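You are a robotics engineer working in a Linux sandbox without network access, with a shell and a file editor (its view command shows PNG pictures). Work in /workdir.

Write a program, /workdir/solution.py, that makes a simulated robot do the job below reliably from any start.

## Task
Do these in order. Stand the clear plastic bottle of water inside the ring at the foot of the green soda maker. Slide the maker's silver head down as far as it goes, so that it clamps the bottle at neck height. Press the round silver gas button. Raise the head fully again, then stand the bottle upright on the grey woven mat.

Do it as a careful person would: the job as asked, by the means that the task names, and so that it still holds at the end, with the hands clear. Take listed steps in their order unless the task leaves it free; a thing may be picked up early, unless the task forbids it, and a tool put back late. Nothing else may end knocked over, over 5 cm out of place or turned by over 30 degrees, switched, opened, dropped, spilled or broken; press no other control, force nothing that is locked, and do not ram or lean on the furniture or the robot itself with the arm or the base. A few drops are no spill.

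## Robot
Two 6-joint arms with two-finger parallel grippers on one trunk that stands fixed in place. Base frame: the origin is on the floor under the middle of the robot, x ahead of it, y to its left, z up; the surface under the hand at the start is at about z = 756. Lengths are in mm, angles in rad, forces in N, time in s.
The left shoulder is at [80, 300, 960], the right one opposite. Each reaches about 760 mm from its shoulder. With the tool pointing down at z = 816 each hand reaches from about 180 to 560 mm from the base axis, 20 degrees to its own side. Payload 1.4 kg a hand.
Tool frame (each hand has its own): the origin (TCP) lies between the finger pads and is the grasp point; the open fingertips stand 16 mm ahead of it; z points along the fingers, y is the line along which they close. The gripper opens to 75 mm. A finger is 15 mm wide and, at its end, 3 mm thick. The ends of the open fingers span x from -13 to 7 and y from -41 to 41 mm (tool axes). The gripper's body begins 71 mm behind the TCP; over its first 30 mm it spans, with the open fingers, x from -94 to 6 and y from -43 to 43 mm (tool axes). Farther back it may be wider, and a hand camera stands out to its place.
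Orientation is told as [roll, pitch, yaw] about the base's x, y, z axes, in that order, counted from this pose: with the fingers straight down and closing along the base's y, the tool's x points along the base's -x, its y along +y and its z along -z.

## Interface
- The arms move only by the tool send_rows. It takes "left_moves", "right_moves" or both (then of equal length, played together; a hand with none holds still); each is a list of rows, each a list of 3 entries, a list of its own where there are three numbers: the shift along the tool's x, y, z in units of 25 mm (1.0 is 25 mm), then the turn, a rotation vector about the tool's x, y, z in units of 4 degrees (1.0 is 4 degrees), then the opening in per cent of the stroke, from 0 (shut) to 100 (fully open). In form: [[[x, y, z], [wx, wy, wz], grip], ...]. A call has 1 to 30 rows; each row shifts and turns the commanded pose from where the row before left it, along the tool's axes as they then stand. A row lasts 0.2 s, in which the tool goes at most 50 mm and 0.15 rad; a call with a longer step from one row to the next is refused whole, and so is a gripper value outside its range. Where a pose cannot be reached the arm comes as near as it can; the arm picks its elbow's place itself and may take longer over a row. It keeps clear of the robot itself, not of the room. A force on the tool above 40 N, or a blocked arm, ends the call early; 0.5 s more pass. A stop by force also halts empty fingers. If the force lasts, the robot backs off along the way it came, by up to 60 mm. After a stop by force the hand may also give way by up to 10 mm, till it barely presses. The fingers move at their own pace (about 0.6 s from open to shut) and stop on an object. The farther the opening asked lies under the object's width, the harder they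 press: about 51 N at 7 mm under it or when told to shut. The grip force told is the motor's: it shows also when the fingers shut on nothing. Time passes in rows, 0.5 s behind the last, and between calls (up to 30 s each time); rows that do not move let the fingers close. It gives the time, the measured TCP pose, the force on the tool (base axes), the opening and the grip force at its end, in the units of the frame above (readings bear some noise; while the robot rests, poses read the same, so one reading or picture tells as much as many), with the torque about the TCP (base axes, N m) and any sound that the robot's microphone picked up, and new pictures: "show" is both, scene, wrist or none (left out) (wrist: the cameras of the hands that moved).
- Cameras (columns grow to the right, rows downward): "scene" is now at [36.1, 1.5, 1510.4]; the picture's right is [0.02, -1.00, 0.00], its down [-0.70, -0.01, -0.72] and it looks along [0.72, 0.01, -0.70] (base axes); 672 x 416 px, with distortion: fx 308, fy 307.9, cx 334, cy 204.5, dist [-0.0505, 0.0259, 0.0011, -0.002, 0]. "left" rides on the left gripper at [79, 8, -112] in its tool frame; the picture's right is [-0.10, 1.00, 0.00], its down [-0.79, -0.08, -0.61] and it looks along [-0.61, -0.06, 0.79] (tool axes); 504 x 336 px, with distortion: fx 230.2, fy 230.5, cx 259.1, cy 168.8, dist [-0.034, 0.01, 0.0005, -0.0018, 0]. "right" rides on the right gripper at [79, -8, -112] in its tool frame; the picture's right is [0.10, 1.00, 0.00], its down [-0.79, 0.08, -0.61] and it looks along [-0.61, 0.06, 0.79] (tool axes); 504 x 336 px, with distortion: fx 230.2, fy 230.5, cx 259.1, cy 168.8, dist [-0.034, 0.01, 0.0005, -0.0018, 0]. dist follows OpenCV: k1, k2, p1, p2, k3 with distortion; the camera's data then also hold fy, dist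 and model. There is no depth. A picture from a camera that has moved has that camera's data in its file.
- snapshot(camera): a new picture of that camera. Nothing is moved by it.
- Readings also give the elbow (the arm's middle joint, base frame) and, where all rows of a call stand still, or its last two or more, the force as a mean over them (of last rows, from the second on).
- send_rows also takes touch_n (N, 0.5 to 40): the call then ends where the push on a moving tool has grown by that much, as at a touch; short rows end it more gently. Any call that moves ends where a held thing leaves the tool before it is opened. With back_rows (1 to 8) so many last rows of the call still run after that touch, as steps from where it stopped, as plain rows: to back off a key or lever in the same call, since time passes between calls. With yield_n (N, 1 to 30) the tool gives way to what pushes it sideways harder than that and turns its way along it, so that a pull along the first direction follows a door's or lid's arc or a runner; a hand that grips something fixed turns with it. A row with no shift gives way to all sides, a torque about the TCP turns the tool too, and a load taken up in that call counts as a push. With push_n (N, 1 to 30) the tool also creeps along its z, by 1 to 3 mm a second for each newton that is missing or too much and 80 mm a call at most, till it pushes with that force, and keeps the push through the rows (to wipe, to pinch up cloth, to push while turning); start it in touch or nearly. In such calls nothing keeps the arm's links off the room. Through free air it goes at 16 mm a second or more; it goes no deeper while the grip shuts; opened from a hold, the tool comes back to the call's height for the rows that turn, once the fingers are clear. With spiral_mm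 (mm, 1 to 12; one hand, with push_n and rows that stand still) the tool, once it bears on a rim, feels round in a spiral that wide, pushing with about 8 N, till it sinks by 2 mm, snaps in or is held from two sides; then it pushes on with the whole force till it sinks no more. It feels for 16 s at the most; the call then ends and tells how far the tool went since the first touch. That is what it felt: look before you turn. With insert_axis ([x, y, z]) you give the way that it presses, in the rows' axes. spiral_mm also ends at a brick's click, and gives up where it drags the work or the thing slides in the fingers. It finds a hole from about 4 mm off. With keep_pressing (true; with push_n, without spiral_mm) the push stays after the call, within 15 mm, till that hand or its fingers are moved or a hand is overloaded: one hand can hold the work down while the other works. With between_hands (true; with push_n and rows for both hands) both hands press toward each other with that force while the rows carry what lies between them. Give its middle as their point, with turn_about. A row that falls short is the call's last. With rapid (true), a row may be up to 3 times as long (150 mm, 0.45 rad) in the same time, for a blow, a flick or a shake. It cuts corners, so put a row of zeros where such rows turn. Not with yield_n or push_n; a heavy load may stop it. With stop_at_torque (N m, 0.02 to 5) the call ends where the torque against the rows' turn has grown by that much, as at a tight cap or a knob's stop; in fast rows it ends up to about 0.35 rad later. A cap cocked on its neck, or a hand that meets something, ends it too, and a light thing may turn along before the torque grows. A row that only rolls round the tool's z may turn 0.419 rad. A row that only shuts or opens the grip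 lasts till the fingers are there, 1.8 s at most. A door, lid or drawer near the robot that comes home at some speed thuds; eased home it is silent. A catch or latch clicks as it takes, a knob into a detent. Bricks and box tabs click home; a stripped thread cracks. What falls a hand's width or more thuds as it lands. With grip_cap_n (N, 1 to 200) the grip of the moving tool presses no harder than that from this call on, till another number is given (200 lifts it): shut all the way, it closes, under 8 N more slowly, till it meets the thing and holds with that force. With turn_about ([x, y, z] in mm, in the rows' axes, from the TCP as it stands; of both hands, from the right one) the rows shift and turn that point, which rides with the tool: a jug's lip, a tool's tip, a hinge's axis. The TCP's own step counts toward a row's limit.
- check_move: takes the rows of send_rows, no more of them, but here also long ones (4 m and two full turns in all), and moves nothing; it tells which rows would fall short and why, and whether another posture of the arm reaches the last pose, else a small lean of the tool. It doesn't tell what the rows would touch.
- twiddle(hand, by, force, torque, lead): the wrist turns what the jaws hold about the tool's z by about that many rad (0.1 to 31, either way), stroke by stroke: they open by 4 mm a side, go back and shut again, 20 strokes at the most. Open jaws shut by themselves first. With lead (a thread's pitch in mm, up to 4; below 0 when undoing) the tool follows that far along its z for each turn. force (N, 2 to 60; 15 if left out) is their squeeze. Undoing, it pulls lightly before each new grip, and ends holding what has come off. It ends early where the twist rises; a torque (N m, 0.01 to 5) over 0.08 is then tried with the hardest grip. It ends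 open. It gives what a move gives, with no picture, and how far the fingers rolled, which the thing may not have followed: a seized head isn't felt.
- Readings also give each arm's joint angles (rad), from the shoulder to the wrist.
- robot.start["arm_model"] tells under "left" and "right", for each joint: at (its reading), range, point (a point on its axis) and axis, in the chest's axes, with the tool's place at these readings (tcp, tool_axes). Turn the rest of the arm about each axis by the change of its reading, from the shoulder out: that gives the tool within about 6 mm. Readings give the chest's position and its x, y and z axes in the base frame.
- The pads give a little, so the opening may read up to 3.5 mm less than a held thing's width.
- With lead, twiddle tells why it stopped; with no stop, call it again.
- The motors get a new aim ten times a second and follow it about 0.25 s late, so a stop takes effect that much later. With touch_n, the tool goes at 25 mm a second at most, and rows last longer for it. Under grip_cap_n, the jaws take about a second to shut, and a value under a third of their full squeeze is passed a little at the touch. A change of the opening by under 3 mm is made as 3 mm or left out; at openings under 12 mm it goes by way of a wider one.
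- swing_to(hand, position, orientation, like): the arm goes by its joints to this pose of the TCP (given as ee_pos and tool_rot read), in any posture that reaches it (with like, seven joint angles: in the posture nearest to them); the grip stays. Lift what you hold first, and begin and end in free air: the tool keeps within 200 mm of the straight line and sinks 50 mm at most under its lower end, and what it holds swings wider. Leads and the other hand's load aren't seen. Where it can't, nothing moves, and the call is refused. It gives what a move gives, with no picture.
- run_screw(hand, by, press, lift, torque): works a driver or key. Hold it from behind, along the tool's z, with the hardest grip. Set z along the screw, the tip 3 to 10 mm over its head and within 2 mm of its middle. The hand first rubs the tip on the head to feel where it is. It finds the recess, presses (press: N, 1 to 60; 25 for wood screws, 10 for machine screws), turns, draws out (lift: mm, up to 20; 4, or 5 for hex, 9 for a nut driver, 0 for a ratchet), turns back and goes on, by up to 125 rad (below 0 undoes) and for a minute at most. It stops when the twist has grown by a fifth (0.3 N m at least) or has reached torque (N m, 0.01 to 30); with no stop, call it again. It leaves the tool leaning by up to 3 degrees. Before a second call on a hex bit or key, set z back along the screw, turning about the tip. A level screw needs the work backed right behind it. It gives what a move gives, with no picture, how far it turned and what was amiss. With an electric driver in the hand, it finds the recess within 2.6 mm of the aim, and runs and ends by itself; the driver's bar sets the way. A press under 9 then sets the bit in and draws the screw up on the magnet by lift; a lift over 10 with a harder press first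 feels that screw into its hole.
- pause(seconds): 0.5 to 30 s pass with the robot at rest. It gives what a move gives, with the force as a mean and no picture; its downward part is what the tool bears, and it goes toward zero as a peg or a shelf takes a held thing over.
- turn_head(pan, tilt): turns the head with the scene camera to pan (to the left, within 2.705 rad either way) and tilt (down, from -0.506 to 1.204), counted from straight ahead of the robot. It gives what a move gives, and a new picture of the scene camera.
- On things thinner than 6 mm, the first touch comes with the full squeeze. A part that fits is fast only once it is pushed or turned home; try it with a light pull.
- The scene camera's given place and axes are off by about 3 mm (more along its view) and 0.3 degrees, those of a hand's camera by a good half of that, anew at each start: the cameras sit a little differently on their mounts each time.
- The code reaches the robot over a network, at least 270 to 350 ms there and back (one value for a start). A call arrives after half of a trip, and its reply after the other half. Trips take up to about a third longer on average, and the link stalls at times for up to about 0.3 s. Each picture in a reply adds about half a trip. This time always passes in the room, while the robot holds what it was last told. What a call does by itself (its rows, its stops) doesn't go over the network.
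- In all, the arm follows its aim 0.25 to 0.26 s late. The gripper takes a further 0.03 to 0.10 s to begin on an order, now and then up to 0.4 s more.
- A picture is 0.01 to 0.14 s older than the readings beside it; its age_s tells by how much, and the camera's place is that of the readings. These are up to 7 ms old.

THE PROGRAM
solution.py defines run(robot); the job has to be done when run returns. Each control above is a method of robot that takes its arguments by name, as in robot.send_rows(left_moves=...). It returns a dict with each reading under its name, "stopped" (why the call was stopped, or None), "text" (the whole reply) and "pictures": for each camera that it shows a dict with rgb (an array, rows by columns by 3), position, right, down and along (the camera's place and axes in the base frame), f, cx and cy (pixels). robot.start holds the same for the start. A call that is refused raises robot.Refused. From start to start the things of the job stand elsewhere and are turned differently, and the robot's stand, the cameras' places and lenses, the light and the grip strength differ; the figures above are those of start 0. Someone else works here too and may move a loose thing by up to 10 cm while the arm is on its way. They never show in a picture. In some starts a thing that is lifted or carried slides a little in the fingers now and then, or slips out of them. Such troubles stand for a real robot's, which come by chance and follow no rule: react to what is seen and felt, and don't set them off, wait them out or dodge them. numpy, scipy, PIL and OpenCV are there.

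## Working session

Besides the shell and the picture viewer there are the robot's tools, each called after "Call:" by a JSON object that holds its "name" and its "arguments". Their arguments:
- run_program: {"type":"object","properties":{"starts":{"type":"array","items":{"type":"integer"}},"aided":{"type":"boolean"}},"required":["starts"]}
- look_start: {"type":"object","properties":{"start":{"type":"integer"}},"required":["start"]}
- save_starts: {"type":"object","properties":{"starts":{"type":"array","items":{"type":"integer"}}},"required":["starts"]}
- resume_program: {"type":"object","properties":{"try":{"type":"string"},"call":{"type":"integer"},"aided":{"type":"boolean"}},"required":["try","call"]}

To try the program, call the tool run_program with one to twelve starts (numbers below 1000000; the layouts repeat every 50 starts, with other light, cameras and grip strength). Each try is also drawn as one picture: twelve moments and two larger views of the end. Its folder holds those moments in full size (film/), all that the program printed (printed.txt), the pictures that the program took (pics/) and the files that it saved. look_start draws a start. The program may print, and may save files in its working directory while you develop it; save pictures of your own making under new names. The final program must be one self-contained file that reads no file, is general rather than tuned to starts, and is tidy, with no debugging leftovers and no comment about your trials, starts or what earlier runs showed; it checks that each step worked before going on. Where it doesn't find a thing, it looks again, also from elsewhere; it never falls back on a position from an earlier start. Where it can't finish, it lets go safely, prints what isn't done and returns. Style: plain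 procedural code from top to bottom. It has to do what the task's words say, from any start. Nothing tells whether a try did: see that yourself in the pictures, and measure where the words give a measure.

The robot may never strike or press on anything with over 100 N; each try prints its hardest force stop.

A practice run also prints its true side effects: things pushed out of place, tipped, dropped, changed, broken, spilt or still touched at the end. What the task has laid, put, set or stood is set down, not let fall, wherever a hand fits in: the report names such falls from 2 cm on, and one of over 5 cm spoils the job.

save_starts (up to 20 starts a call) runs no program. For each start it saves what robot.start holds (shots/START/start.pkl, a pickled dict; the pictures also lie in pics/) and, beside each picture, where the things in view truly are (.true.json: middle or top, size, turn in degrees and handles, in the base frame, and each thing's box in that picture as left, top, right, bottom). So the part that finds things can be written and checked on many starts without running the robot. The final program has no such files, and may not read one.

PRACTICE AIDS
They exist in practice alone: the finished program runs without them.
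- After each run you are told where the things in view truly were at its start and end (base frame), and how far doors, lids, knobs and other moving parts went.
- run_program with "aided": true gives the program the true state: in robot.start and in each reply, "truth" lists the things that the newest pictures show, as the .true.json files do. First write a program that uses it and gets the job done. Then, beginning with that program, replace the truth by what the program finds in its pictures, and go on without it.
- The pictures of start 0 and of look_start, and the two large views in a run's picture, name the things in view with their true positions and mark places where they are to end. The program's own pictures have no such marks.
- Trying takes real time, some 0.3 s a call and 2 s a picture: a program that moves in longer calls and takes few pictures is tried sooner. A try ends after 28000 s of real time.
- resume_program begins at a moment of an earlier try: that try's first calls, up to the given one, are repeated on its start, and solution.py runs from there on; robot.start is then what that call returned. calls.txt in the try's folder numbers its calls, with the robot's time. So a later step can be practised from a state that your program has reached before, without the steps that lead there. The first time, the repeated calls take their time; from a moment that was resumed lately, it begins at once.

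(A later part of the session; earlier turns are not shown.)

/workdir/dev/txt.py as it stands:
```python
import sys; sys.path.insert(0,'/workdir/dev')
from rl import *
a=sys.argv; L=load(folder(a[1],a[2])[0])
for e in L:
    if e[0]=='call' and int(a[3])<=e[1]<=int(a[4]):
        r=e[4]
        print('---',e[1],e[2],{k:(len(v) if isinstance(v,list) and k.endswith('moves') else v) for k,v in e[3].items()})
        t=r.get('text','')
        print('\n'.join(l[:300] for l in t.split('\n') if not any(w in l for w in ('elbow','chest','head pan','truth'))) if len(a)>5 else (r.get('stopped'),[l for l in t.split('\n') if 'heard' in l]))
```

Call:
{"name": "run_program", "arguments": {"starts": [117,167,217,267,116,118,119,120,121,122,123,165]}}

```text
start 117: the program ran to its end; ended at 521 s after 272 calls; force stops 0; side effects: none; picture: runs/027_start117/film.png
truly, at the start (base frame, mm): soda bottle middle [448.0, 69.0, 869.0], turned -93.0 degrees; soda maker bottle seat top [412.0, 313.0, 777.0], turned -45.0 degrees; soda maker head middle [421.0, 322.0, 1084.0], slid to 0.8 (shut 0.0, open 58.0); soda maker gas button middle [495.0, 396.0, 1151.0], slid to -0.0 (shut 0.0, open 3.0); woven table mat middle [174.0, 541.0, 758.0], its own corners [[116.0, 825.0, 758.0], [-109.0, 581.0, 760.0], [229.0, 267.0, 758.0], [453.0, 511.0, 759.0]], 100% lying open; soda maker middle [449.0, 350.0, 952.0], turned -45.0 degrees
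truly, at the end (base frame, mm): soda bottle middle [318.0, 474.0, 870.0], turned -46.0 degrees; soda maker bottle seat top [412.0, 311.0, 777.0], turned -44.0 degrees; soda maker head middle [421.0, 320.0, 1084.0], slid to 0.1 (shut 0.0, open 58.0); soda maker gas button middle [495.0, 396.0, 1151.0], slid to -0.0 (shut 0.0, open 3.0); woven table mat middle [174.0, 541.0, 758.0], its own corners [[116.0, 825.0, 758.0], [-109.0, 581.0, 760.0], [229.0, 267.0, 758.0], [454.0, 511.0, 759.0]], 100% lying open; soda maker middle [449.0, 349.0, 952.0], turned -44.0 degrees
truly, parts that move: soda maker head slides from 0 (shut) to 58 (open) mm: 0.8 at the start, 0 to 58 on the way, 0.1 at the end; soda maker gas button slides from 0 (shut) to 3 (open) mm: -0 at the start, -0 to 3 on the way, -0 at the end
solution.py:837: RuntimeWarning: divide by zero encountered in scalar divide
  foot = foot + away * max(0, FOOT_BERTH / np.linalg.norm(away) - 1)
solution.py:837: RuntimeWarning: invalid value encountered in multiply
  foot = foot + away * max(0, FOOT_BERTH / np.linalg.norm(away) - 1)
Trouble, trying to stand the bottle in the ring: the bottle has left the fingers
solution.py:837: RuntimeWarning: divide by zero encountered in scalar divide
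  foot = foot + away * max(0, FOOT_BERTH / np.linalg.norm(away) - 1)
solution.py:837: RuntimeWarning: invalid value encountered in multiply
  foot = foot + away * max(0, FOOT_BERTH / np.linalg.norm(away) - 1)
Trouble, trying to stand the bottle in the ring: the bottle or the ring is not where it should be
Trouble, drawing the left hand back: it found no way there; nothing moved
Trouble, trying to stand the bottle in the ring: the bottle is nowhere in sight
Trouble, trying to stand the bottle in the ring: the arm is blocked
solution.py:837: RuntimeWarning: divide by zero encountered in scalar divide
  foot = foot + away * max(0, FOOT_BERTH / np.linalg.norm(away) - 1)
solution.py:837: RuntimeWarning: invalid value encountered in multiply
  foot = foot + away * max(0, FOOT_BERTH / np.linalg.norm(away) - 1)
Done: the water is fizzed and the bottle stands on the mat.

start 167: the program ran to its end; ended at 312 s after 151 calls; force stops 0; side effects: soda was pushed out of place; picture: runs/027_start167/film.png
truly, at the start (base frame, mm): soda bottle middle [448.0, 69.0, 869.0], turned -93.0 degrees; soda maker bottle seat top [412.0, 313.0, 777.0], turned -45.0 degrees; soda maker head middle [421.0, 322.0, 1084.0], slid to 0.8 (shut 0.0, open 58.0); soda maker gas button middle [495.0, 396.0, 1151.0], slid to -0.0 (shut 0.0, open 3.0); woven table mat middle [174.0, 541.0, 758.0], its own corners [[116.0, 825.0, 758.0], [-109.0, 581.0, 760.0], [229.0, 267.0, 758.0], [453.0, 511.0, 759.0]], 100% lying open; soda maker middle [449.0, 350.0, 952.0], turned -45.0 degrees
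truly, at the end (base frame, mm): soda bottle middle [438.0, 362.0, 869.0], turned -108.0 degrees; soda maker bottle seat top [534.0, 235.0, 777.0], turned -6.0 degrees; soda maker head middle [535.0, 248.0, 1083.0], slid to 1.5 (shut 0.0, open 58.0); soda maker gas button middle [546.0, 352.0, 1151.0], slid to -0.0 (shut 0.0, open 3.0); woven table mat middle [174.0, 541.0, 758.0], its own corners [[115.0, 825.0, 758.0], [-109.0, 581.0, 760.0], [230.0, 268.0, 758.0], [454.0, 512.0, 759.0]], 100% lying open
truly, parts that move: soda maker head slides from 0 (shut) to 58 (open) mm: 0.8 at the start, 0.8 to 1.5 on the way, 1.5 at the end; soda maker gas button slides from 0 (shut) to 3 (open) mm: -0 at the start, -0 to -0 on the way, -0 at the end
Trouble, trying to stand the bottle in the ring: the bottle or the ring is not where it should be
Trouble, drawing the left hand back: it found no way there; nothing moved
Trouble, trying to stand the bottle in the ring: the bottle is nowhere in sight
Trouble, trying to stand the bottle in the ring: the arm is blocked
Trouble, trying to stand the bottle in the ring: stopped in row 20 (right hand): the arm was blocked; the commanded pose is now the measured one
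solution.py:837: RuntimeWarning: divide by zero encountered in scalar divide
  foot = foot + away * max(0, FOOT_BERTH / np.linalg.norm(away) - 1)
solution.py:837: RuntimeWarning: invalid value encountered in multiply
  foot = foot + away * max(0, FOOT_BERTH / np.linalg.norm(away) - 1)
Trouble, trying to stand the bottle in the ring: the hand's camera can't confirm where the hand is
Not done: stand the bottle in the ring; slide the head down; press the gas button; raise the head; stand the bottle on the mat

start 217: the program ran to its end; ended at 309 s after 173 calls; force stops 0; side effects: none; picture: runs/027_start217/film.png
truly, at the start (base frame, mm): soda bottle middle [448.0, 69.0, 869.0], turned -93.0 degrees; soda maker bottle seat top [412.0, 313.0, 777.0], turned -45.0 degrees; soda maker head middle [421.0, 322.0, 1084.0], slid to 0.8 (shut 0.0, open 58.0); soda maker gas button middle [495.0, 396.0, 1151.0], slid to -0.0 (shut 0.0, open 3.0); woven table mat middle [174.0, 541.0, 758.0], its own corners [[116.0, 825.0, 758.0], [-109.0, 581.0, 760.0], [229.0, 267.0, 758.0], [453.0, 511.0, 759.0]], 100% lying open; soda maker middle [449.0, 350.0, 952.0], turned -45.0 degrees
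truly, at the end (base frame, mm): soda bottle middle [469.0, 190.0, 869.0], turned -47.0 degrees; soda maker bottle seat top [404.0, 315.0, 777.0], turned -48.0 degrees; soda maker head middle [413.0, 324.0, 1084.0], slid to 0.0 (shut 0.0, open 58.0); soda maker gas button middle [491.0, 394.0, 1151.0], slid to -0.0 (shut 0.0, open 3.0); woven table mat middle [174.0, 541.0, 758.0], its own corners [[116.0, 825.0, 758.0], [-109.0, 581.0, 760.0], [229.0, 267.0, 758.0], [453.0, 511.0, 759.0]], 100% lying open; soda maker middle [443.0, 350.0, 952.0], turned -48.0 degrees
truly, parts that move: soda maker head slides from 0 (shut) to 58 (open) mm: 0.8 at the start, -0 to 0.8 on the way, 0 at the end; soda maker gas button slides from 0 (shut) to 3 (open) mm: -0 at the start, -0 to -0 on the way, -0 at the end
solution.py:837: RuntimeWarning: divide by zero encountered in scalar divide
  foot = foot + away * max(0, FOOT_BERTH / np.linalg.norm(away) - 1)
solution.py:837: RuntimeWarning: invalid value encountered in multiply
  foot = foot + away * max(0, FOOT_BERTH / np.linalg.norm(away) - 1)
Trouble, trying to stand the bottle in the ring: stopped in row 2 (right hand): the arm was blocked; the commanded pose is now the measured one
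Trouble, drawing the right hand back: the arm is blocked
Trouble, trying to stand the bottle in the ring: the bottle has been moved
solution.py:837: RuntimeWarning: divide by zero encountered in scalar divide
  foot = foot + away * max(0, FOOT_BERTH / np.linalg.norm(away) - 1)
solution.py:837: RuntimeWarning: invalid value encountered in multiply
  foot = foot + away * max(0, FOOT_BERTH / np.linalg.norm(away) - 1)
Trouble, trying to stand the bottle in the ring: stopped in row 2 (right hand): the arm was blocked; the commanded pose is now the measured one
solution.py:837: RuntimeWarning: divide by zero encountered in scalar divide
  foot = foot + away * max(0, FOOT_BERTH / np.linalg.norm(away) - 1)
solution.py:837: RuntimeWarning: invalid value encountered in multiply
  foot = foot + away * max(0, FOOT_BERTH / np.linalg.norm(away) - 1)
Trouble, trying to stand the bottle in the ring: stopped in row 2 (right hand): the arm was blocked; the commanded pose is now the measured one
Trouble, drawing the right hand back: stopped in row 2 (right hand): the arm was blocked; the commanded pose is now the measured one
Trouble, trying to stand the bottle in the ring: stopped in row 5 (right hand): the arm was blocked (hand on something outside); the commanded pose is now the measured one
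Not done: stand the bottle in the ring; slide the head down; press the gas button; raise the head; stand the bottle on the mat

start 267: the program ran to its end; ended at 219 s after 85 calls; force stops 1, the hardest at 40 N; side effects: soda bottle tipped; spilled 337 ml or g; soda is still touched; soda head is still touched; something was spilt; picture: runs/027_start267/film.png
truly, at the start (base frame, mm): soda bottle middle [448.0, 69.0, 869.0], turned -93.0 degrees; soda maker bottle seat top [412.0, 313.0, 777.0], turned -45.0 degrees; soda maker head middle [421.0, 322.0, 1084.0], slid to 0.8 (shut 0.0, open 58.0); soda maker gas button middle [495.0, 396.0, 1151.0], slid to -0.0 (shut 0.0, open 3.0); woven table mat middle [174.0, 541.0, 758.0], its own corners [[116.0, 825.0, 758.0], [-109.0, 581.0, 760.0], [229.0, 267.0, 758.0], [453.0, 511.0, 759.0]], 100% lying open; soda maker middle [449.0, 350.0, 952.0], turned -45.0 degrees
truly, at the end (base frame, mm): soda bottle middle [622.0, 285.0, 797.0], turned 137.0 degrees; soda maker bottle seat top [382.0, 330.0, 777.0], turned -55.0 degrees; soda maker head middle [392.0, 338.0, 1084.0], slid to 0.3 (shut 0.0, open 58.0); woven table mat middle [174.0, 541.0, 758.0], its own corners [[116.0, 825.0, 758.0], [-109.0, 581.0, 760.0], [229.0, 268.0, 758.0], [453.0, 511.0, 759.0]], 100% lying open; soda maker middle [425.0, 360.0, 952.0], turned -55.0 degrees; filter hopper middle [771.0, 636.0, 930.0], turned 65.0 degrees; filter jug lid middle [771.0, 636.0, 1013.0], turned 65.0 degrees
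truly, parts that move: soda maker head slides from 0 (shut) to 58 (open) mm: 0.8 at the start, 0 to 0.8 on the way, 0.3 at the end; soda maker gas button slides from 0 (shut) to 3 (open) mm: -0 at the start, -0 to -0 on the way, -0 at the end
Trouble, trying to stand the bottle in the ring: the bottle or the ring is not where it should be
Trouble, trying to stand the bottle in the ring: the bottle is nowhere in sight
Trouble, trying to stand the bottle in the ring: the bottle is nowhere in sight
Trouble, trying to stand the bottle in the ring: the bottle is nowhere in sight
Trouble, trying to stand the bottle in the ring: the bottle is nowhere in sight
Not done: stand the bottle in the ring; slide the head down; press the gas button; raise the head; stand the bottle on the mat

start 116: the program ran to its end; ended at 296 s after 158 calls; force stops 0; side effects: none; picture: runs/027_start116/film.png
truly, at the start (base frame, mm): soda bottle middle [422.0, -209.0, 869.0], turned -1.0 degrees; soda maker bottle seat top [562.0, -70.0, 777.0], turned -90.0 degrees; soda maker head middle [575.0, -70.0, 1084.0], slid to 0.8 (shut 0.0, open 58.0); soda maker gas button middle [680.0, -70.0, 1151.0], slid to -0.0 (shut 0.0, open 3.0); woven table mat middle [555.0, 260.0, 758.0], its own corners [[715.0, 502.0, 758.0], [384.0, 488.0, 760.0], [401.0, 27.0, 758.0], [732.0, 41.0, 759.0]], 100% lying open; soda maker middle [615.0, -70.0, 952.0], turned -90.0 degrees
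truly, at the end (base frame, mm): soda bottle middle [553.0, 262.0, 870.0], turned 53.0 degrees; soda maker bottle seat top [562.0, -70.0, 777.0], turned -90.0 degrees; soda maker head middle [575.0, -70.0, 1084.0], slid to 0.2 (shut 0.0, open 58.0); soda maker gas button middle [680.0, -70.0, 1151.0], slid to -0.0 (shut 0.0, open 3.0); woven table mat middle [555.0, 260.0, 758.0], its own corners [[715.0, 502.0, 758.0], [384.0, 488.0, 760.0], [401.0, 27.0, 758.0], [732.0, 41.0, 759.0]], 100% lying open
truly, parts that move: soda maker head slides from 0 (shut) to 58 (open) mm: 0.8 at the start, 0 to 58 on the way, 0.2 at the end; soda maker gas button slides from 0 (shut) to 3 (open) mm: -0 at the start, -0 to 3 on the way, -0 at the end
solution.py:837: RuntimeWarning: divide by zero encountered in scalar divide
  foot = foot + away * max(0, FOOT_BERTH / np.linalg.norm(away) - 1)
solution.py:837: RuntimeWarning: invalid value encountered in multiply
  foot = foot + away * max(0, FOOT_BERTH / np.linalg.norm(away) - 1)
Done: the water is fizzed and the bottle stands on the mat.

start 118: the program ran to its end; ended at 309 s after 173 calls; force stops 0; side effects: none; picture: runs/027_start118/film.png
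truly, at the start (base frame, mm): soda bottle middle [491.0, -302.0, 869.0], turned -129.0 degrees; soda maker bottle seat top [562.0, -70.0, 777.0], turned -90.0 degrees; soda maker head middle [575.0, -70.0, 1084.0], slid to 0.8 (shut 0.0, open 58.0); soda maker gas button middle [680.0, -70.0, 1151.0], slid to -0.0 (shut 0.0, open 3.0); woven table mat middle [555.0, 260.0, 758.0], its own corners [[715.0, 502.0, 758.0], [384.0, 488.0, 760.0], [401.0, 27.0, 758.0], [732.0, 41.0, 759.0]], 100% lying open; soda maker middle [615.0, -70.0, 952.0], turned -90.0 degrees
truly, at the end (base frame, mm): soda bottle middle [543.0, 272.0, 870.0], turned -69.0 degrees; soda maker bottle seat top [566.0, -76.0, 777.0], turned -91.0 degrees; soda maker head middle [579.0, -76.0, 1084.0], slid to 0.1 (shut 0.0, open 58.0); soda maker gas button middle [684.0, -78.0, 1151.0], slid to -0.0 (shut 0.0, open 3.0); woven table mat middle [555.0, 260.0, 758.0], its own corners [[715.0, 502.0, 758.0], [384.0, 488.0, 760.0], [401.0, 27.0, 758.0], [732.0, 41.0, 759.0]], 100% lying open
truly, parts that move: soda maker head slides from 0 (shut) to 58 (open) mm: 0.8 at the start, -0 to 58 on the way, 0.1 at the end; soda maker gas button slides from 0 (shut) to 3 (open) mm: -0 at the start, -0 to 3 on the way, -0 at the end
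Trouble, trying to raise the head: stopped in row 9 (left hand): the arm was blocked; the commanded pose is now the measured one
solution.py:837: RuntimeWarning: divide by zero encountered in scalar divide
  foot = foot + away * max(0, FOOT_BERTH / np.linalg.norm(away) - 1)
solution.py:837: RuntimeWarning: invalid value encountered in multiply
  foot = foot + away * max(0, FOOT_BERTH / np.linalg.norm(away) - 1)
Done: the water is fizzed and the bottle stands on the mat.

start 119: the program ran to its end; ended at 313 s after 159 calls; force stops 0; side effects: none; picture: runs/027_start119/film.png
truly, at the start (base frame, mm): soda bottle middle [446.0, -343.0, 869.0], turned -96.0 degrees; soda maker bottle seat top [512.0, -120.0, 777.0], turned -90.0 degrees; soda maker head middle [525.0, -120.0, 1084.0], slid to 0.8 (shut 0.0, open 58.0); soda maker gas button middle [630.0, -120.0, 1151.0], slid to -0.0 (shut 0.0, open 3.0); woven table mat middle [505.0, 210.0, 758.0], its own corners [[665.0, 452.0, 758.0], [334.0, 438.0, 760.0], [351.0, -23.0, 758.0], [682.0, -9.0, 759.0]], 100% lying open
truly, at the end (base frame, mm): soda bottle middle [483.0, 189.0, 870.0], turned -42.0 degrees; soda maker bottle seat top [512.0, -120.0, 777.0], turned -90.0 degrees; soda maker head middle [525.0, -120.0, 1084.0], slid to 0.2 (shut 0.0, open 58.0); soda maker gas button middle [630.0, -120.0, 1151.0], slid to -0.0 (shut 0.0, open 3.0); woven table mat middle [505.0, 210.0, 758.0], its own corners [[665.0, 452.0, 758.0], [334.0, 438.0, 760.0], [351.0, -23.0, 758.0], [682.0, -9.0, 759.0]], 100% lying open
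truly, parts that move: soda maker head slides from 0 (shut) to 58 (open) mm: 0.8 at the start, 0 to 58 on the way, 0.2 at the end; soda maker gas button slides from 0 (shut) to 3 (open) mm: -0 at the start, -0 to 3 on the way, -0 at the end
Done: the water is fizzed and the bottle stands on the mat.

start 120: the program ran to its end; ended at 293 s after 153 calls; force stops 0; side effects: none; picture: runs/027_start120/film.png
truly, at the start (base frame, mm): soda bottle middle [461.0, -269.0, 869.0], turned 149.0 degrees; soda maker bottle seat top [512.0, -70.0, 777.0], turned -90.0 degrees; soda maker head middle [525.0, -70.0, 1084.0], slid to 0.8 (shut 0.0, open 58.0); soda maker gas button middle [630.0, -70.0, 1151.0], slid to -0.0 (shut 0.0, open 3.0); woven table mat middle [505.0, 260.0, 758.0], its own corners [[665.0, 502.0, 758.0], [334.0, 488.0, 760.0], [351.0, 27.0, 758.0], [682.0, 41.0, 759.0]], 100% lying open; soda maker middle [565.0, -70.0, 952.0], turned -90.0 degrees
truly, at the end (base frame, mm): soda bottle middle [545.0, 160.0, 870.0], turned -167.0 degrees; soda maker bottle seat top [512.0, -70.0, 777.0], turned -90.0 degrees; soda maker head middle [525.0, -70.0, 1084.0], slid to 0.3 (shut 0.0, open 58.0); soda maker gas button middle [630.0, -70.0, 1151.0], slid to -0.0 (shut 0.0, open 3.0); woven table mat middle [505.0, 260.0, 758.0], its own corners [[665.0, 502.0, 758.0], [334.0, 488.0, 760.0], [351.0, 27.0, 758.0], [682.0, 41.0, 759.0]], 100% lying open
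truly, parts that move: soda maker head slides from 0 (shut) to 58 (open) mm: 0.8 at the start, 0 to 58 on the way, 0.3 at the end; soda maker gas button slides from 0 (shut) to 3 (open) mm: -0 at the start, -0 to 3 on the way, -0 at the end
Done: the water is fizzed and the bottle stands on the mat.

start 121: the program ran to its end; ended at 288 s after 157 calls; force stops 0; side effects: none; picture: runs/027_start121/film.png
truly, at the start (base frame, mm): soda bottle middle [386.0, -286.0, 869.0], turned -99.0 degrees; soda maker bottle seat top [512.0, -70.0, 777.0], turned -90.0 degrees; soda maker head middle [525.0, -70.0, 1084.0], slid to 0.8 (shut 0.0, open 58.0); soda maker gas button middle [630.0, -70.0, 1151.0], slid to -0.0 (shut 0.0, open 3.0); woven table mat middle [505.0, 260.0, 758.0], its own corners [[665.0, 502.0, 758.0], [334.0, 488.0, 760.0], [351.0, 27.0, 758.0], [682.0, 41.0, 759.0]], 100% lying open; soda maker middle [565.0, -70.0, 952.0], turned -90.0 degrees
truly, at the end (base frame, mm): soda bottle middle [450.0, 159.0, 870.0], turned -49.0 degrees; soda maker bottle seat top [512.0, -70.0, 777.0], turned -90.0 degrees; soda maker head middle [525.0, -70.0, 1084.0], slid to 0.7 (shut 0.0, open 58.0); soda maker gas button middle [630.0, -70.0, 1151.0], slid to -0.0 (shut 0.0, open 3.0); woven table mat middle [505.0, 260.0, 758.0], its own corners [[665.0, 502.0, 758.0], [334.0, 488.0, 760.0], [351.0, 27.0, 758.0], [682.0, 41.0, 759.0]], 100% lying open
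truly, parts that move: soda maker head slides from 0 (shut) to 58 (open) mm: 0.8 at the start, 0.7 to 58 on the way, 0.7 at the end; soda maker gas button slides from 0 (shut) to 3 (open) mm: -0 at the start, -0 to 3 on the way, -0 at the end
solution.py:837: RuntimeWarning: divide by zero encountered in scalar divide
  foot = foot + away * max(0, FOOT_BERTH / np.linalg.norm(away) - 1)
solution.py:837: RuntimeWarning: invalid value encountered in multiply
  foot = foot + away * max(0, FOOT_BERTH / np.linalg.norm(away) - 1)
Done: the water is fizzed and the bottle stands on the mat.

start 122: the program ran to its end; ended at 343 s after 186 calls; force stops 0; side effects: none; picture: runs/027_start122/film.png
truly, at the start (base frame, mm): soda bottle middle [436.0, -323.0, 869.0], turned 64.0 degrees; soda maker bottle seat top [512.0, -70.0, 777.0], turned -90.0 degrees; soda maker head middle [525.0, -70.0, 1084.0], slid to 0.8 (shut 0.0, open 58.0); soda maker gas button middle [630.0, -70.0, 1151.0], slid to -0.0 (shut 0.0, open 3.0); woven table mat middle [505.0, 260.0, 758.0], its own corners [[665.0, 502.0, 758.0], [334.0, 488.0, 760.0], [351.0, 27.0, 758.0], [682.0, 41.0, 759.0]], 100% lying open; soda maker middle [565.0, -70.0, 952.0], turned -90.0 degrees
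truly, at the end (base frame, mm): soda bottle middle [492.0, 270.0, 870.0], turned 141.0 degrees; soda maker bottle seat top [510.0, -79.0, 777.0], turned -87.0 degrees; soda maker head middle [523.0, -79.0, 1084.0], slid to 0.1 (shut 0.0, open 58.0); soda maker gas button middle [627.0, -72.0, 1151.0], slid to -0.0 (shut 0.0, open 3.0); woven table mat middle [505.0, 260.0, 758.0], its own corners [[665.0, 502.0, 758.0], [334.0, 488.0, 760.0], [351.0, 27.0, 758.0], [682.0, 41.0, 759.0]], 100% lying open
truly, parts that move: soda maker head slides from 0 (shut) to 58 (open) mm: 0.8 at the start, 0 to 58 on the way, 0.1 at the end; soda maker gas button slides from 0 (shut) to 3 (open) mm: -0 at the start, -0 to 3 on the way, -0 at the end
Trouble, trying to stand the bottle on the mat: the bottle has left the fingers
Done: the water is fizzed and the bottle stands on the mat.

start 123: the program ran to its end; ended at 417 s after 231 calls; force stops 0; side effects: none; picture: runs/027_start123/film.png
truly, at the start (base frame, mm): soda bottle middle [490.0, -291.0, 869.0], turned -7.0 degrees; soda maker bottle seat top [562.0, -70.0, 777.0], turned -90.0 degrees; soda maker head middle [575.0, -70.0, 1084.0], slid to 0.8 (shut 0.0, open 58.0); soda maker gas button middle [680.0, -70.0, 1151.0], slid to -0.0 (shut 0.0, open 3.0); woven table mat middle [555.0, 260.0, 758.0], its own corners [[715.0, 502.0, 758.0], [384.0, 488.0, 760.0], [401.0, 27.0, 758.0], [732.0, 41.0, 759.0]], 100% lying open; soda maker middle [615.0, -70.0, 952.0], turned -90.0 degrees
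truly, at the end (base frame, mm): soda bottle middle [552.0, 281.0, 870.0], turned 38.0 degrees; soda maker bottle seat top [561.0, -73.0, 777.0], turned -89.0 degrees; soda maker head middle [574.0, -72.0, 1084.0], slid to 0.0 (shut 0.0, open 58.0); soda maker gas button middle [679.0, -71.0, 1151.0], slid to -0.0 (shut 0.0, open 3.0); woven table mat middle [555.0, 260.0, 758.0], its own corners [[715.0, 502.0, 758.0], [384.0, 488.0, 760.0], [401.0, 27.0, 758.0], [732.0, 41.0, 759.0]], 100% lying open
truly, parts that move: soda maker head slides from 0 (shut) to 58 (open) mm: 0.8 at the start, -0 to 58 on the way, 0 at the end; soda maker gas button slides from 0 (shut) to 3 (open) mm: -0 at the start, -0 to 3 on the way, -0 at the end
solution.py:837: RuntimeWarning: divide by zero encountered in scalar divide
  foot = foot + away * max(0, FOOT_BERTH / np.linalg.norm(away) - 1)
solution.py:837: RuntimeWarning: invalid value encountered in multiply
  foot = foot + away * max(0, FOOT_BERTH / np.linalg.norm(away) - 1)
Trouble, trying to stand the bottle on the mat: the bottle has left the fingers
solution.py:837: RuntimeWarning: divide by zero encountered in scalar divide
  foot = foot + away * max(0, FOOT_BERTH / np.linalg.norm(away) - 1)
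solution.py:837: RuntimeWarning: invalid value encountered in multiply
  foot = foot + away * max(0, FOOT_BERTH / np.linalg.norm(away) - 1)
Trouble, trying to stand the bottle on the mat: stopped in row 2 (left hand): the arm was blocked; the commanded pose is now the measured one
Done: the water is fizzed and the bottle stands on the mat.

start 165: the program ran to its end; ended at 280 s after 154 calls; force stops 0; side effects: none; picture: runs/027_start165/film.png
truly, at the start (base frame, mm): soda bottle middle [429.0, -175.0, 869.0], turned -13.0 degrees; soda maker bottle seat top [562.0, -70.0, 777.0], turned -90.0 degrees; soda maker head middle [575.0, -70.0, 1084.0], slid to 0.8 (shut 0.0, open 58.0); soda maker gas button middle [680.0, -70.0, 1151.0], slid to -0.0 (shut 0.0, open 3.0); woven table mat middle [555.0, 260.0, 758.0], its own corners [[715.0, 502.0, 758.0], [384.0, 488.0, 760.0], [401.0, 27.0, 758.0], [732.0, 41.0, 759.0]], 100% lying open; soda maker middle [615.0, -70.0, 952.0], turned -90.0 degrees
truly, at the end (base frame, mm): soda bottle middle [524.0, 249.0, 870.0], turned 47.0 degrees; soda maker bottle seat top [562.0, -70.0, 777.0], turned -90.0 degrees; soda maker head middle [575.0, -70.0, 1084.0], slid to 0.2 (shut 0.0, open 58.0); soda maker gas button middle [680.0, -70.0, 1151.0], slid to -0.0 (shut 0.0, open 3.0); woven table mat middle [555.0, 260.0, 758.0], its own corners [[715.0, 502.0, 758.0], [384.0, 488.0, 760.0], [401.0, 27.0, 758.0], [732.0, 41.0, 759.0]], 100% lying open
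truly, parts that move: soda maker head slides from 0 (shut) to 58 (open) mm: 0.8 at the start, 0 to 58 on the way, 0.2 at the end; soda maker gas button slides from 0 (shut) to 3 (open) mm: -0 at the start, -0 to 3 on the way, -0 at the end
solution.py:837: RuntimeWarning: divide by zero encountered in scalar divide
  foot = foot + away * max(0, FOOT_BERTH / np.linalg.norm(away) - 1)
solution.py:837: RuntimeWarning: invalid value encountered in multiply
  foot = foot + away * max(0, FOOT_BERTH / np.linalg.norm(away) - 1)
Done: the water is fizzed and the bottle stands on the mat.
```

```bash
cd /workdir && cat dev/rl.py && python dev/rl.py 027 267 plan,gate,ring,hold,taken,trouble,sight,bottle,maker 0 60
```

```text
import pickle,sys,glob,json,cv2,numpy as np
import sol
from sol import DEG,UP
np.set_printoptions(precision=1,suppress=True,linewidth=220)
def folder(run,s=None): return sorted(glob.glob(f'/workdir/runs/{int(run):03d}_start{"*" if s is None else s}'),key=lambda f:int(f.split('start')[1]))
def load(f): return pickle.load(open(f+'/log.pkl','rb'))
def pictures(f,L,cam):
    """call number -> picture with rgb"""
    fs=sorted(glob.glob(f'{f}/pics/*_{cam}.png')); cs=[e for e in L if e[0]=='call' and cam in e[4]['pictures']]
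    return {e[1]:(e[4]['pictures'][cam],p) for e,p in zip(cs,fs)}
def pic(P,k):
    k=max(i for i in P if i<=k); c,p=P[k]; return dict(c,rgb=cv2.imread(p)[...,::-1].copy())
def walk(L):
    T={}; r={}
    for e in L:
        if e[0]=='call':
            if 'left_ee_pos' in e[4] or 'right_ee_pos' in e[4]: r={**r,**e[4]}
            if e[4]['pictures']:
                for t in e[4].get('truth') or []: T[t['name']]=t
        yield e,r,T
def fmt(v):
    if isinstance(v,dict) and 'seat' in v: return f"{v['seat'][:2]}/{v['yaw']/DEG:.1f}/{v['drop']:.0f}"
    if isinstance(v,tuple): return '('+' '.join(fmt(x) for x in v)+')'
    if isinstance(v,np.ndarray): return str(v) if abs(np.linalg.norm(v)-1)>1e-3 else 'ax'+str(v[:2]/DEG)
    if isinstance(v,(float,np.floating)): return f'{v:.2f}'
    return str(v)[:90]
def show(f,tags=None,lo=0,hi=9999):
    for e,r,T in walk(load(f)):
        if e[0]!='note' or not lo<=e[1]<=hi or (tags and e[2] not in tags) or (not tags and e[2]=='play'): continue
        _,k,tag,a,more=e; o=[k,f"{r['time_s']:.0f}s",tag]
        if a:
            a=dict(a,reply=r); p,R=sol.read_pose(a); wp,wR=sol.pose_at(a,a['want']); h=a['hand']
            o+=[h[0].upper(),(p+a['shift']).round()]
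            if tag=='play': o+=['dp',p-wp,'dR',sol.turn_between(wR,R)/DEG,f"ld{a['load']:.1f}",'F',r[h+'_ft_force'],'w',r[h+'_width'],(r['stopped'] or '')[:40]]
            if tag=='sight': o+=['sh',a['shift'].round(),'tn',sol.turn_between(np.eye(3),a['turn'])/DEG]
        o+=[f'{n}={fmt(v)}' for n,v in more.items() if not(tag=='sight' and n in('maker','foot'))]
        b=T.get('soda bottle'); s=T.get('soda maker bottle seat')
        if tag in('ring','seated','taken','hold','bottle','mat') and b and s: o+=['|TRUE b-s',np.array(b['centre'])[:2]-s['top'][:2],'tilt',b['tilt'],'z',b['foot_top_z'][0]]
        if tag=='maker' and s: o+=['|TRUE',s['top'],s['yaw']+90,T.get('soda maker head',{}).get('now')]
        print(*o)
if __name__=='__main__':
    a=sys.argv; show(folder(a[1],a[2])[0],a[3].split(',') if len(a)>3 and a[3]!='-' else None,*map(int,a[4:]))
9 20s maker maker=[416.6 313.6]/45.6/0 score=0.53 drop=-0.78
10 22s bottle foot=[455.1  65.2 756.5] score=0.64
10 22s plan L [ 330.  578. 1302.] cost=6.41 rest=[]
13 27s sight L [ 289.  314. 1117.] sh [ 1.  1. -6.] tn [ 0.1  1.8 -0.7] score=0.48 bscore=0
16 33s bottle foot=None score=0.12
18 37s sight L [395.  63. 964.] sh [15. -2. -8.] tn [2.5 1.6 1.3] score=0.36 bscore=0.54
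20 40s sight L [382.  68. 965.] sh [ 14.  -0. -10.] tn [2.9 1.  0.7] score=0.36 bscore=0.55
21 40s bottle foot=None score=0.31
23 44s sight L [430.  64. 968.] sh [ 13.  -2. -10.] tn [2.2 2.4 0.6] score=0.34 bscore=0.53
26 49s taken L [453.  65. 967.]
29 51s hold L [454.  65. 981.] slid=[-2.1 -3.5  0.3] turned=[ 1.2 -0.7  0. ] score=0.38
31 57s maker maker=[415.6 315.9]/45.8/0 score=0.36 drop=1.77
31 57s gate L [454.  65. 982.] gate=[476.5 189.9 776.5] azimuth=35.80
35 63s hold L [ 475.  189. 1003.] slid=[-0.1 -4.  -0.2] turned=[-0.2  1.2  0. ] score=0.32
37 65s ring L [ 475.  189. 1003.] maker=[414.9 315.9]/45.6/0 score=0.35 seen=[500.8 208.3 789.5] axis=ax[ 0.3 -0.5] held=([476.1 190.8 789.5] ax[ 0.2 -0.1]) bscore=0.13
37 65s trouble text=the bottle or the ring is not where it should be
50 89s maker maker=[386.7 331.5]/35.1/0 score=0.26 drop=-1.63
51 92s bottle foot=None score=0.08
52 96s bottle foot=None score=0.10
53 100s bottle foot=None score=0.08
54 105s bottle foot=None score=0.10
55 109s bottle foot=None score=0.09
56 113s bottle foot=None score=0.10
57 116s bottle foot=None score=0.13
58 120s bottle foot=None score=0.11
58 120s trouble text=the bottle is nowhere in sight
59 124s maker maker=[386.9 330.9]/35.2/0 score=0.38 drop=-2.20
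60 126s bottle foot=None score=0.08
```

View /workdir/runs/027_start267/film.png

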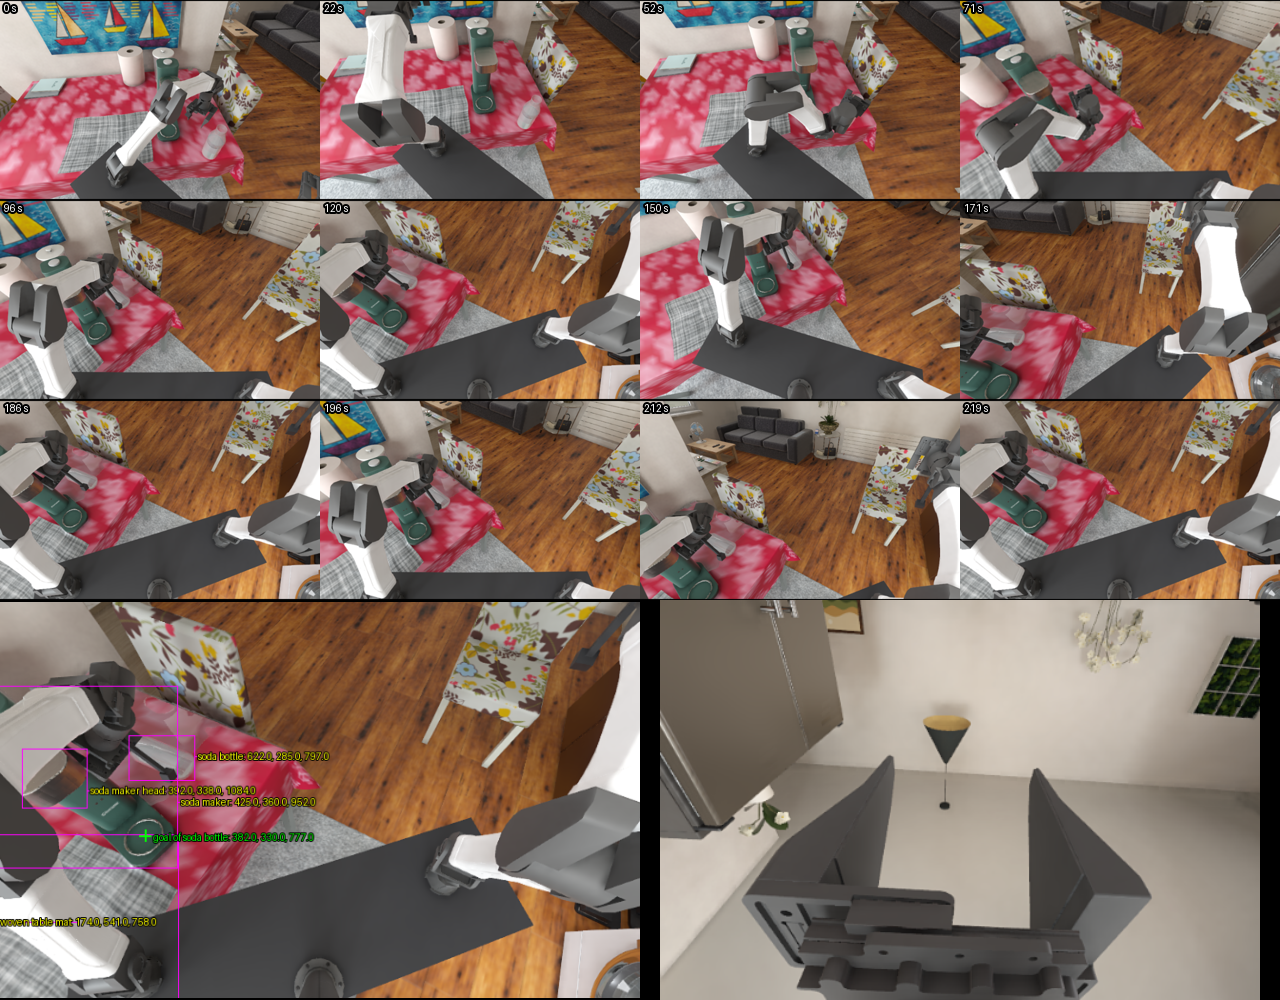

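```bash
cd /workdir && python dev/rl.py 027 267 play 37 50; python dev/txt.py 027 267 37 50
```

```text
38 69s play L [474. 190. 969.] dp [-0.4  0.8 -0.7] dR [-0.1  0.2  0.2] ld6.2 F [0.0, -0.5, -3.9] w 43.7 
39 71s play L [474. 191. 964.] dp [-0.9  1.  -3.7] dR [-0.2  0.2  0.7] ld0.0 F [-0.8, -0.8, 2.4] w 43.7 
40 72s play L [474. 190. 964.] dp [-0.9  0.8 -3.5] dR [-0.1  0.2  0.6] ld0.0 F [-0.4, 0.3, -0.3] w 43.7 
41 74s play L [473. 190. 964.] dp [-0.3 -0.7  0.1] dR [ 0.1 -0.  -0.1] ld0.0 F [0.4, 0.6, 0.8] w 74.8 
42 76s play L [441. 168. 962.] dp [ 0.2  0.8 -2.1] dR [0.2 0.1 0.4] ld0.0 F [2.4, -2.0, -1.4] w 74.8 
44 78s play L [406. 136. 964.] dp [29.5 15.4 -0. ] dR [ 0.5  1.1 -0.4] ld0.0 F [2.6, -2.7, -3.4] w 74.8 
45 81s play L [376. 175. 988.] dp [-0.5 54.6 24.6] dR [ 1.2  1.6 57. ] ld0.0 F [-0.6, 1.2, -2.0] w 74.8 
46 82s play L [381. 165. 955.] dp [   4.3   44.5 -160.3] dR [ 1.5  1.7 48.5] ld0.0 F [-0.8, 1.8, 0.4] w 74.8 
47 85s play L [408. 103. 849.] dp [  31.9  -17.  -266.1] dR [-0.3  2.7 30.5] ld0.0 F [-1.3, 4.2, 2.4] w 74.8 
48 86s play L [409. 103. 849.] dp [  32.2  -17.3 -266.1] dR [-0.2  2.7 30.1] ld0.0 F [-1.0, 3.6, 1.8] w 74.8 
--- 37 snapshot {'camera': 'scene'}
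(None, [])
--- 38 send_rows {'left_moves': 8, 'show': 'none'}
(None, [])
--- 39 send_rows {'left_moves': 7, 'show': 'none'}
(None, [])
--- 40 send_rows {'left_moves': 2, 'show': 'none'}
(None, [])
--- 41 send_rows {'left_moves': 3, 'show': 'none'}
(None, [])
--- 42 send_rows {'left_moves': 4, 'show': 'none'}
(None, [])
--- 43 swing_to {'hand': 'left', 'position': [427.83800019718717, 168.7904068779842, 973.9000000000004], 'orientation': [-1.815000000000009, -1.5269999999999986, 2.433000000000007]}
(None, [])
--- 44 send_rows {'left_moves': 30, 'show': 'none'}
(None, [])
--- 45 send_rows {'left_moves': 8, 'show': 'none'}
(None, [])
--- 46 send_rows {'left_moves': 7, 'show': 'none'}
(None, [])
--- 47 send_rows {'left_moves': 6, 'show': 'none'}
(None, [])
--- 48 send_rows {'left_moves': 25, 'show': 'none'}
(None, [])
--- 49 swing_to {'hand': 'left', 'position': [327.9734902514982, 575.9128739745975, 1303.5934401624459], 'orientation': [3.141592653589791, -1.55, -2.341592653589791]}
('stopped (left hand): the force on the tool passed its limit at 40 N (the readings are from after the stop); the commanded pose is now the measured one', [])
--- 50 turn_head {'pan': 0.6499651358913751, 'tilt': 0.95}
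(None, [])
```

```bash
cd /workdir && for s in 117 167 217; do echo == $s; python dev/rl.py 027 $s plan,gate,ring,hold,taken,trouble,seated,step,spot 0 300 | cut -c1-230; done
```

```text
== 117
0 0s step name=find the soda maker and the bottle
8 17s step name=stand the bottle in the ring
10 22s plan L [ 330.  576. 1302.] cost=6.40 rest=[]
24 46s taken L [453.  69. 967.]
25 48s trouble text=the bottle has left the fingers
33 63s step name=stand the bottle in the ring
35 67s plan L [ 332.  578. 1300.] cost=6.46 rest=[]
49 91s taken L [448.  73. 966.]
52 94s hold L [447.  72. 982.] slid=[-1.3  0.3  0.1] turned=[ 0.5 -0.8  0. ] score=0.50
53 96s gate L [447.  72. 982.] gate=[279.7 339.2 776.5] azimuth=30.30
57 106s hold L [ 276.  336. 1001.] slid=[-0.   0.5  1.9] turned=[-1.1  0.7  0. ] score=0.36
59 108s ring L [ 276.  336. 1001.] maker=[417.8 315.6]/45.2/0 score=0.50 seen=[271.2 338.8 789.4] axis=ax[ 0.9 -0.7] held=([277.1 340.2 789.4] ax[ 0.7 -0.5]) bscore=0.29
62 114s ring L [ 406.  307. 1003.] maker=[416.9 315.4]/45.1/0 score=0.35 seen=[400.4 316.8 792. ] axis=ax[-4.5 -2.7] held=([417.  316.9 792. ] ax[-3.7 -2.6]) bscore=0.17
62 114s trouble text=the bottle or the ring is not where it should be
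72 130s step name=stand the bottle in the ring
81 161s trouble text=the bottle is nowhere in sight
86 170s step name=stand the bottle in the ring
88 174s plan R [ 330. -578. 1301.] cost=12.77 rest=[]
105 205s taken R [266. 343. 968.]
108 215s trouble text=the arm is blocked
118 232s step name=stand the bottle in the ring
120 236s plan R [ 330. -577. 1302.] cost=11.63 rest=[]
138 268s taken R [258. 335. 969.]
144 277s hold R [259. 335. 987.] slid=[ 2.3 -1.5  1.1] turned=[-0.9  0.3  0. ] score=0.31
145 279s gate R [259. 335. 987.] gate=[454.6 180.6 776.5] azimuth=105.34
149 286s hold R [ 457.  178. 1005.] slid=[ 1.5 -0.4  3.3] turned=[-3.1 -1.2  0. ] score=0.32
151 288s ring R [ 457.  178. 1005.] maker=[417.8 315.8]/45.2/0 score=0.51 seen=[444.7 188.1 790.6] axis=ax[ 1.7 -1.4] held=([457.1 183.2 790.6] ax[-0.3 -0.8]) bscore=0.59
154 292s ring R [ 469.  173. 1007.] maker=[417.8 315.8]/45.1/0 score=0.51 seen=[457.5 184.  792.5] axis=ax[ 1.9 -1.3] held=([455.8 182.  792.5] ax[-0.  -0.4]) bscore=0.58
158 299s ring R [ 432.  299. 1004.] maker=[417.8 315.8]/45.1/0 score=0.45 seen=[417.1 308.6 790.5] axis=ax[ 0.7 -2.4] held=([418.6 316.8 790.5] ax[ 0.5 -2.3]) bscore=0.53
161 302s ring R [ 434.  306. 1006.] maker=[417.8 315.7]/45.1/0 score=0.45 seen=[418.8 315.7 792.4] axis=ax[ 0.3 -2.7] held=([419.7 316.8 792.4] ax[ 0.3 -2.6]) bscore=0.54
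164 307s ring R [432. 307. 989.] maker=[417.6 315.6]/45.1/0 score=0.46 seen=[420.  317.7 776.5] axis=ax[ 1.  -2.5] held=([415.9 317.8 778.5] ax[ 0.6 -2.8]) bscore=0.49
170 316s seated R [462. 203. 984.] foot=[419.1 315.4 776.5] axis=ax[-0.3  0.3] score=0.48 maker=[417.7 315.6]/45.1/0
171 316s step name=slide the head down
172 319s plan L [ 328.  577. 1305.] cost=0.00 rest=[np.float64(-15.0), np.float64(12.0)]
188 356s step name=press the gas button
189 358s plan L [ 316.  352. 1146.] cost=0.00 rest=[np.float64(0.0), np.float64(12.0)]
199 381s step name=raise the head
200 382s plan L [ 286.  397. 1190.] cost=2.20 rest=[np.float64(-15.0), np.float64(5.0), array([ 423.,  357., 1026.])]
200 382s plan R [ 349. -579. 1278.] cost=24.93 rest=[np.float64(85.41332844680674), 24.999999999999996]
200 382s plan R [ 349. -579. 1278.] cost=0.00 rest=[np.float64(80.41332844680676), 35.0]
233 456s step name=stand the bottle on the mat
237 464s plan L [ 307.  388. 1090.] cost=9.72 rest=[]
248 482s taken L [414. 314. 987.]
251 485s hold L [ 394.  328. 1005.] slid=[-2.6  1.  -0.3] turned=[ 0.3 -0.   0. ] score=0.53
256 492s hold L [288. 375. 984.] slid=[-1.6 -0.9  1.4] turned=[-0.2  0.   0. ] score=0.47
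256 492s spot L [288. 375. 984.] spot=[324.  488.  759.5] azimuth=5.46
259 496s hold L [322. 487. 986.] slid=[-2.9  1.5  3.1] turned=[ 2.2 -0.8  0. ] score=0.40
== 167
0 0s step name=find the soda maker and the bottle
8 18s step name=stand the bottle in the ring
10 22s plan L [ 329.  577. 1304.] cost=6.50 rest=[]
24 47s taken L [446.  71. 965.]
28 51s hold L [446.  72. 980.] slid=[-0.6  0.2  0.7] turned=[ 0.3 -0.8  0. ] score=0.35
30 57s gate L [447.  72. 981.] gate=[281.3 336.1 776.5] azimuth=36.12
34 65s hold L [ 278.  334. 1000.] slid=[-1.5 -2.1 -1.2] turned=[-0.7  0.   0. ] score=0.33
36 67s ring L [ 278.  334. 1001.] maker=[417.6 324.3]/45.8/0 score=0.47 seen=[278.6 345.4 789.5] axis=ax[ 0.5 -1.2] held=([279.7 337.5 789.5] ax[ 0.2 -0.2]) bscore=0.38
38 70s ring L [ 275.  324. 1002.] maker=[417.3 324. ]/45.8/0 score=0.49 seen=[279.7 335.7 791. ] axis=ax[ 0.1 -1.9] held=([275.8 335.  791. ] ax[ 0.4 -0.3]) bscore=0.33
41 76s ring L [ 398.  303. 1001.] maker=[417.6 324.3]/45.8/0 score=0.31 seen=[417.1 322.  791.7] axis=ax[-3.6 -2.9] held=([415.3 324.5 791.7] ax[-3.1 -3. ]) bscore=0.10
41 76s trouble text=the bottle or the ring is not where it should be
51 93s step name=stand the bottle in the ring
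60 123s trouble text=the bottle is nowhere in sight
65 136s step name=stand the bottle in the ring
67 141s plan R [ 329. -576. 1304.] cost=13.27 rest=[]
83 170s taken R [262. 344. 968.]
86 180s trouble text=the arm is blocked
96 197s step name=stand the bottle in the ring
98 201s plan R [ 331. -576. 1300.] cost=12.11 rest=[]
115 233s taken R [255. 337. 970.]
123 245s hold R [256. 337. 990.] slid=[ 1.2 -0.3  1.4] turned=[-0.7  2.2  0. ] score=0.30
127 258s gate R [256. 337. 988.] gate=[511.8 357.3 776.5] azimuth=65.07
128 264s trouble text=stopped in row 20 (right hand): the arm was blocked; the commanded pose is now the measure
138 282s step name=stand the bottle in the ring
140 287s plan L [ 329.  577. 1303.] cost=3.40 rest=[]
147 300s trouble text=the hand's camera can't confirm where the hand is
== 217
0 0s step name=find the soda maker and the bottle
8 17s step name=stand the bottle in the ring
10 22s plan R [ 329. -576. 1303.] cost=4.84 rest=[]
27 50s taken R [449.  66. 968.]
31 54s hold R [449.  66. 986.] slid=[-1.4 -1.3 -0.5] turned=[-0.8 -0.3  0. ] score=0.35
32 56s gate R [449.  66. 986.] gate=[447.9 176.9 776.5] azimuth=104.76
36 62s hold R [453. 176. 999.] slid=[-1.  -2.2 -1.5] turned=[-0.3 -0.1  0. ] score=0.36
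39 66s ring R [ 449.  175. 1003.] maker=[412.3 311.9]/45.0/0 score=0.54 seen=[445.1 172.6 788.7] axis=ax[0.3 0.5] held=([448.4 176.4 788.7] ax[-0.1  0.1]) bscore=0.61
41 72s trouble text=stopped in row 2 (right hand): the arm was blocked; the commanded pose is now the measured
45 82s step name=stand the bottle in the ring
47 86s plan R [431. 252. 998.] cost=8.77 rest=[]
51 94s trouble text=the bottle has been moved
58 108s step name=stand the bottle in the ring
60 112s plan R [ 331. -577. 1304.] cost=5.15 rest=[]
77 140s taken R [441. 165. 969.]
81 144s hold R [442. 165. 988.] slid=[-0.9  0.8  2.8] turned=[-1.2  0.2  0. ] score=0.33
82 146s gate R [442. 165. 988.] gate=[442.1 175.7 776.5] azimuth=103.75
86 151s hold R [ 443.  174. 1000.] slid=[-0.9  1.3  4.3] turned=[-0.7  0.4  0. ] score=0.32
90 156s ring R [ 444.  173. 1006.] maker=[409.  311.7]/43.8/0 score=0.53 seen=[437.1 177.8 790.6] axis=ax[ 0.3 -0.2] held=([443.7 175.1 790.6] ax[-0.2  0.1]) bscore=0.61
92 162s trouble text=stopped in row 2 (right hand): the arm was blocked; the commanded pose is now the measured
110 198s step name=stand the bottle in the ring
112 202s plan R [ 331. -576. 1304.] cost=5.43 rest=[]
129 229s taken R [451. 183. 969.]
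133 233s hold R [452. 183. 984.] slid=[-0.6 -0.7 -0.3] turned=[ 0.3 -0.5  0. ] score=0.35
134 235s gate R [453. 184. 985.] gate=[453.5 179.4 776.5] azimuth=108.68
138 239s hold R [ 457.  178. 1000.] slid=[-0.3 -0.6 -1.4] turned=[ 0.4 -0.3  0. ] score=0.37
141 243s ring R [ 455.  177. 1006.] maker=[408.8 311.9]/43.7/0 score=0.54 seen=[449.6 184.  790.8] axis=ax[ 0.2 -0.7] held=([455.4 181.3 790.8] ax[-0.3 -0.3]) bscore=0.63
145 252s trouble text=stopped in row 2 (right hand): the arm was blocked; the commanded pose is now the measured
150 261s step name=stand the bottle in the ring
152 265s plan R [408. 289. 997.] cost=6.77 rest=[]
153 268s trouble text=stopped in row 5 (right hand): the arm was blocked (hand on something outside); the comman
```

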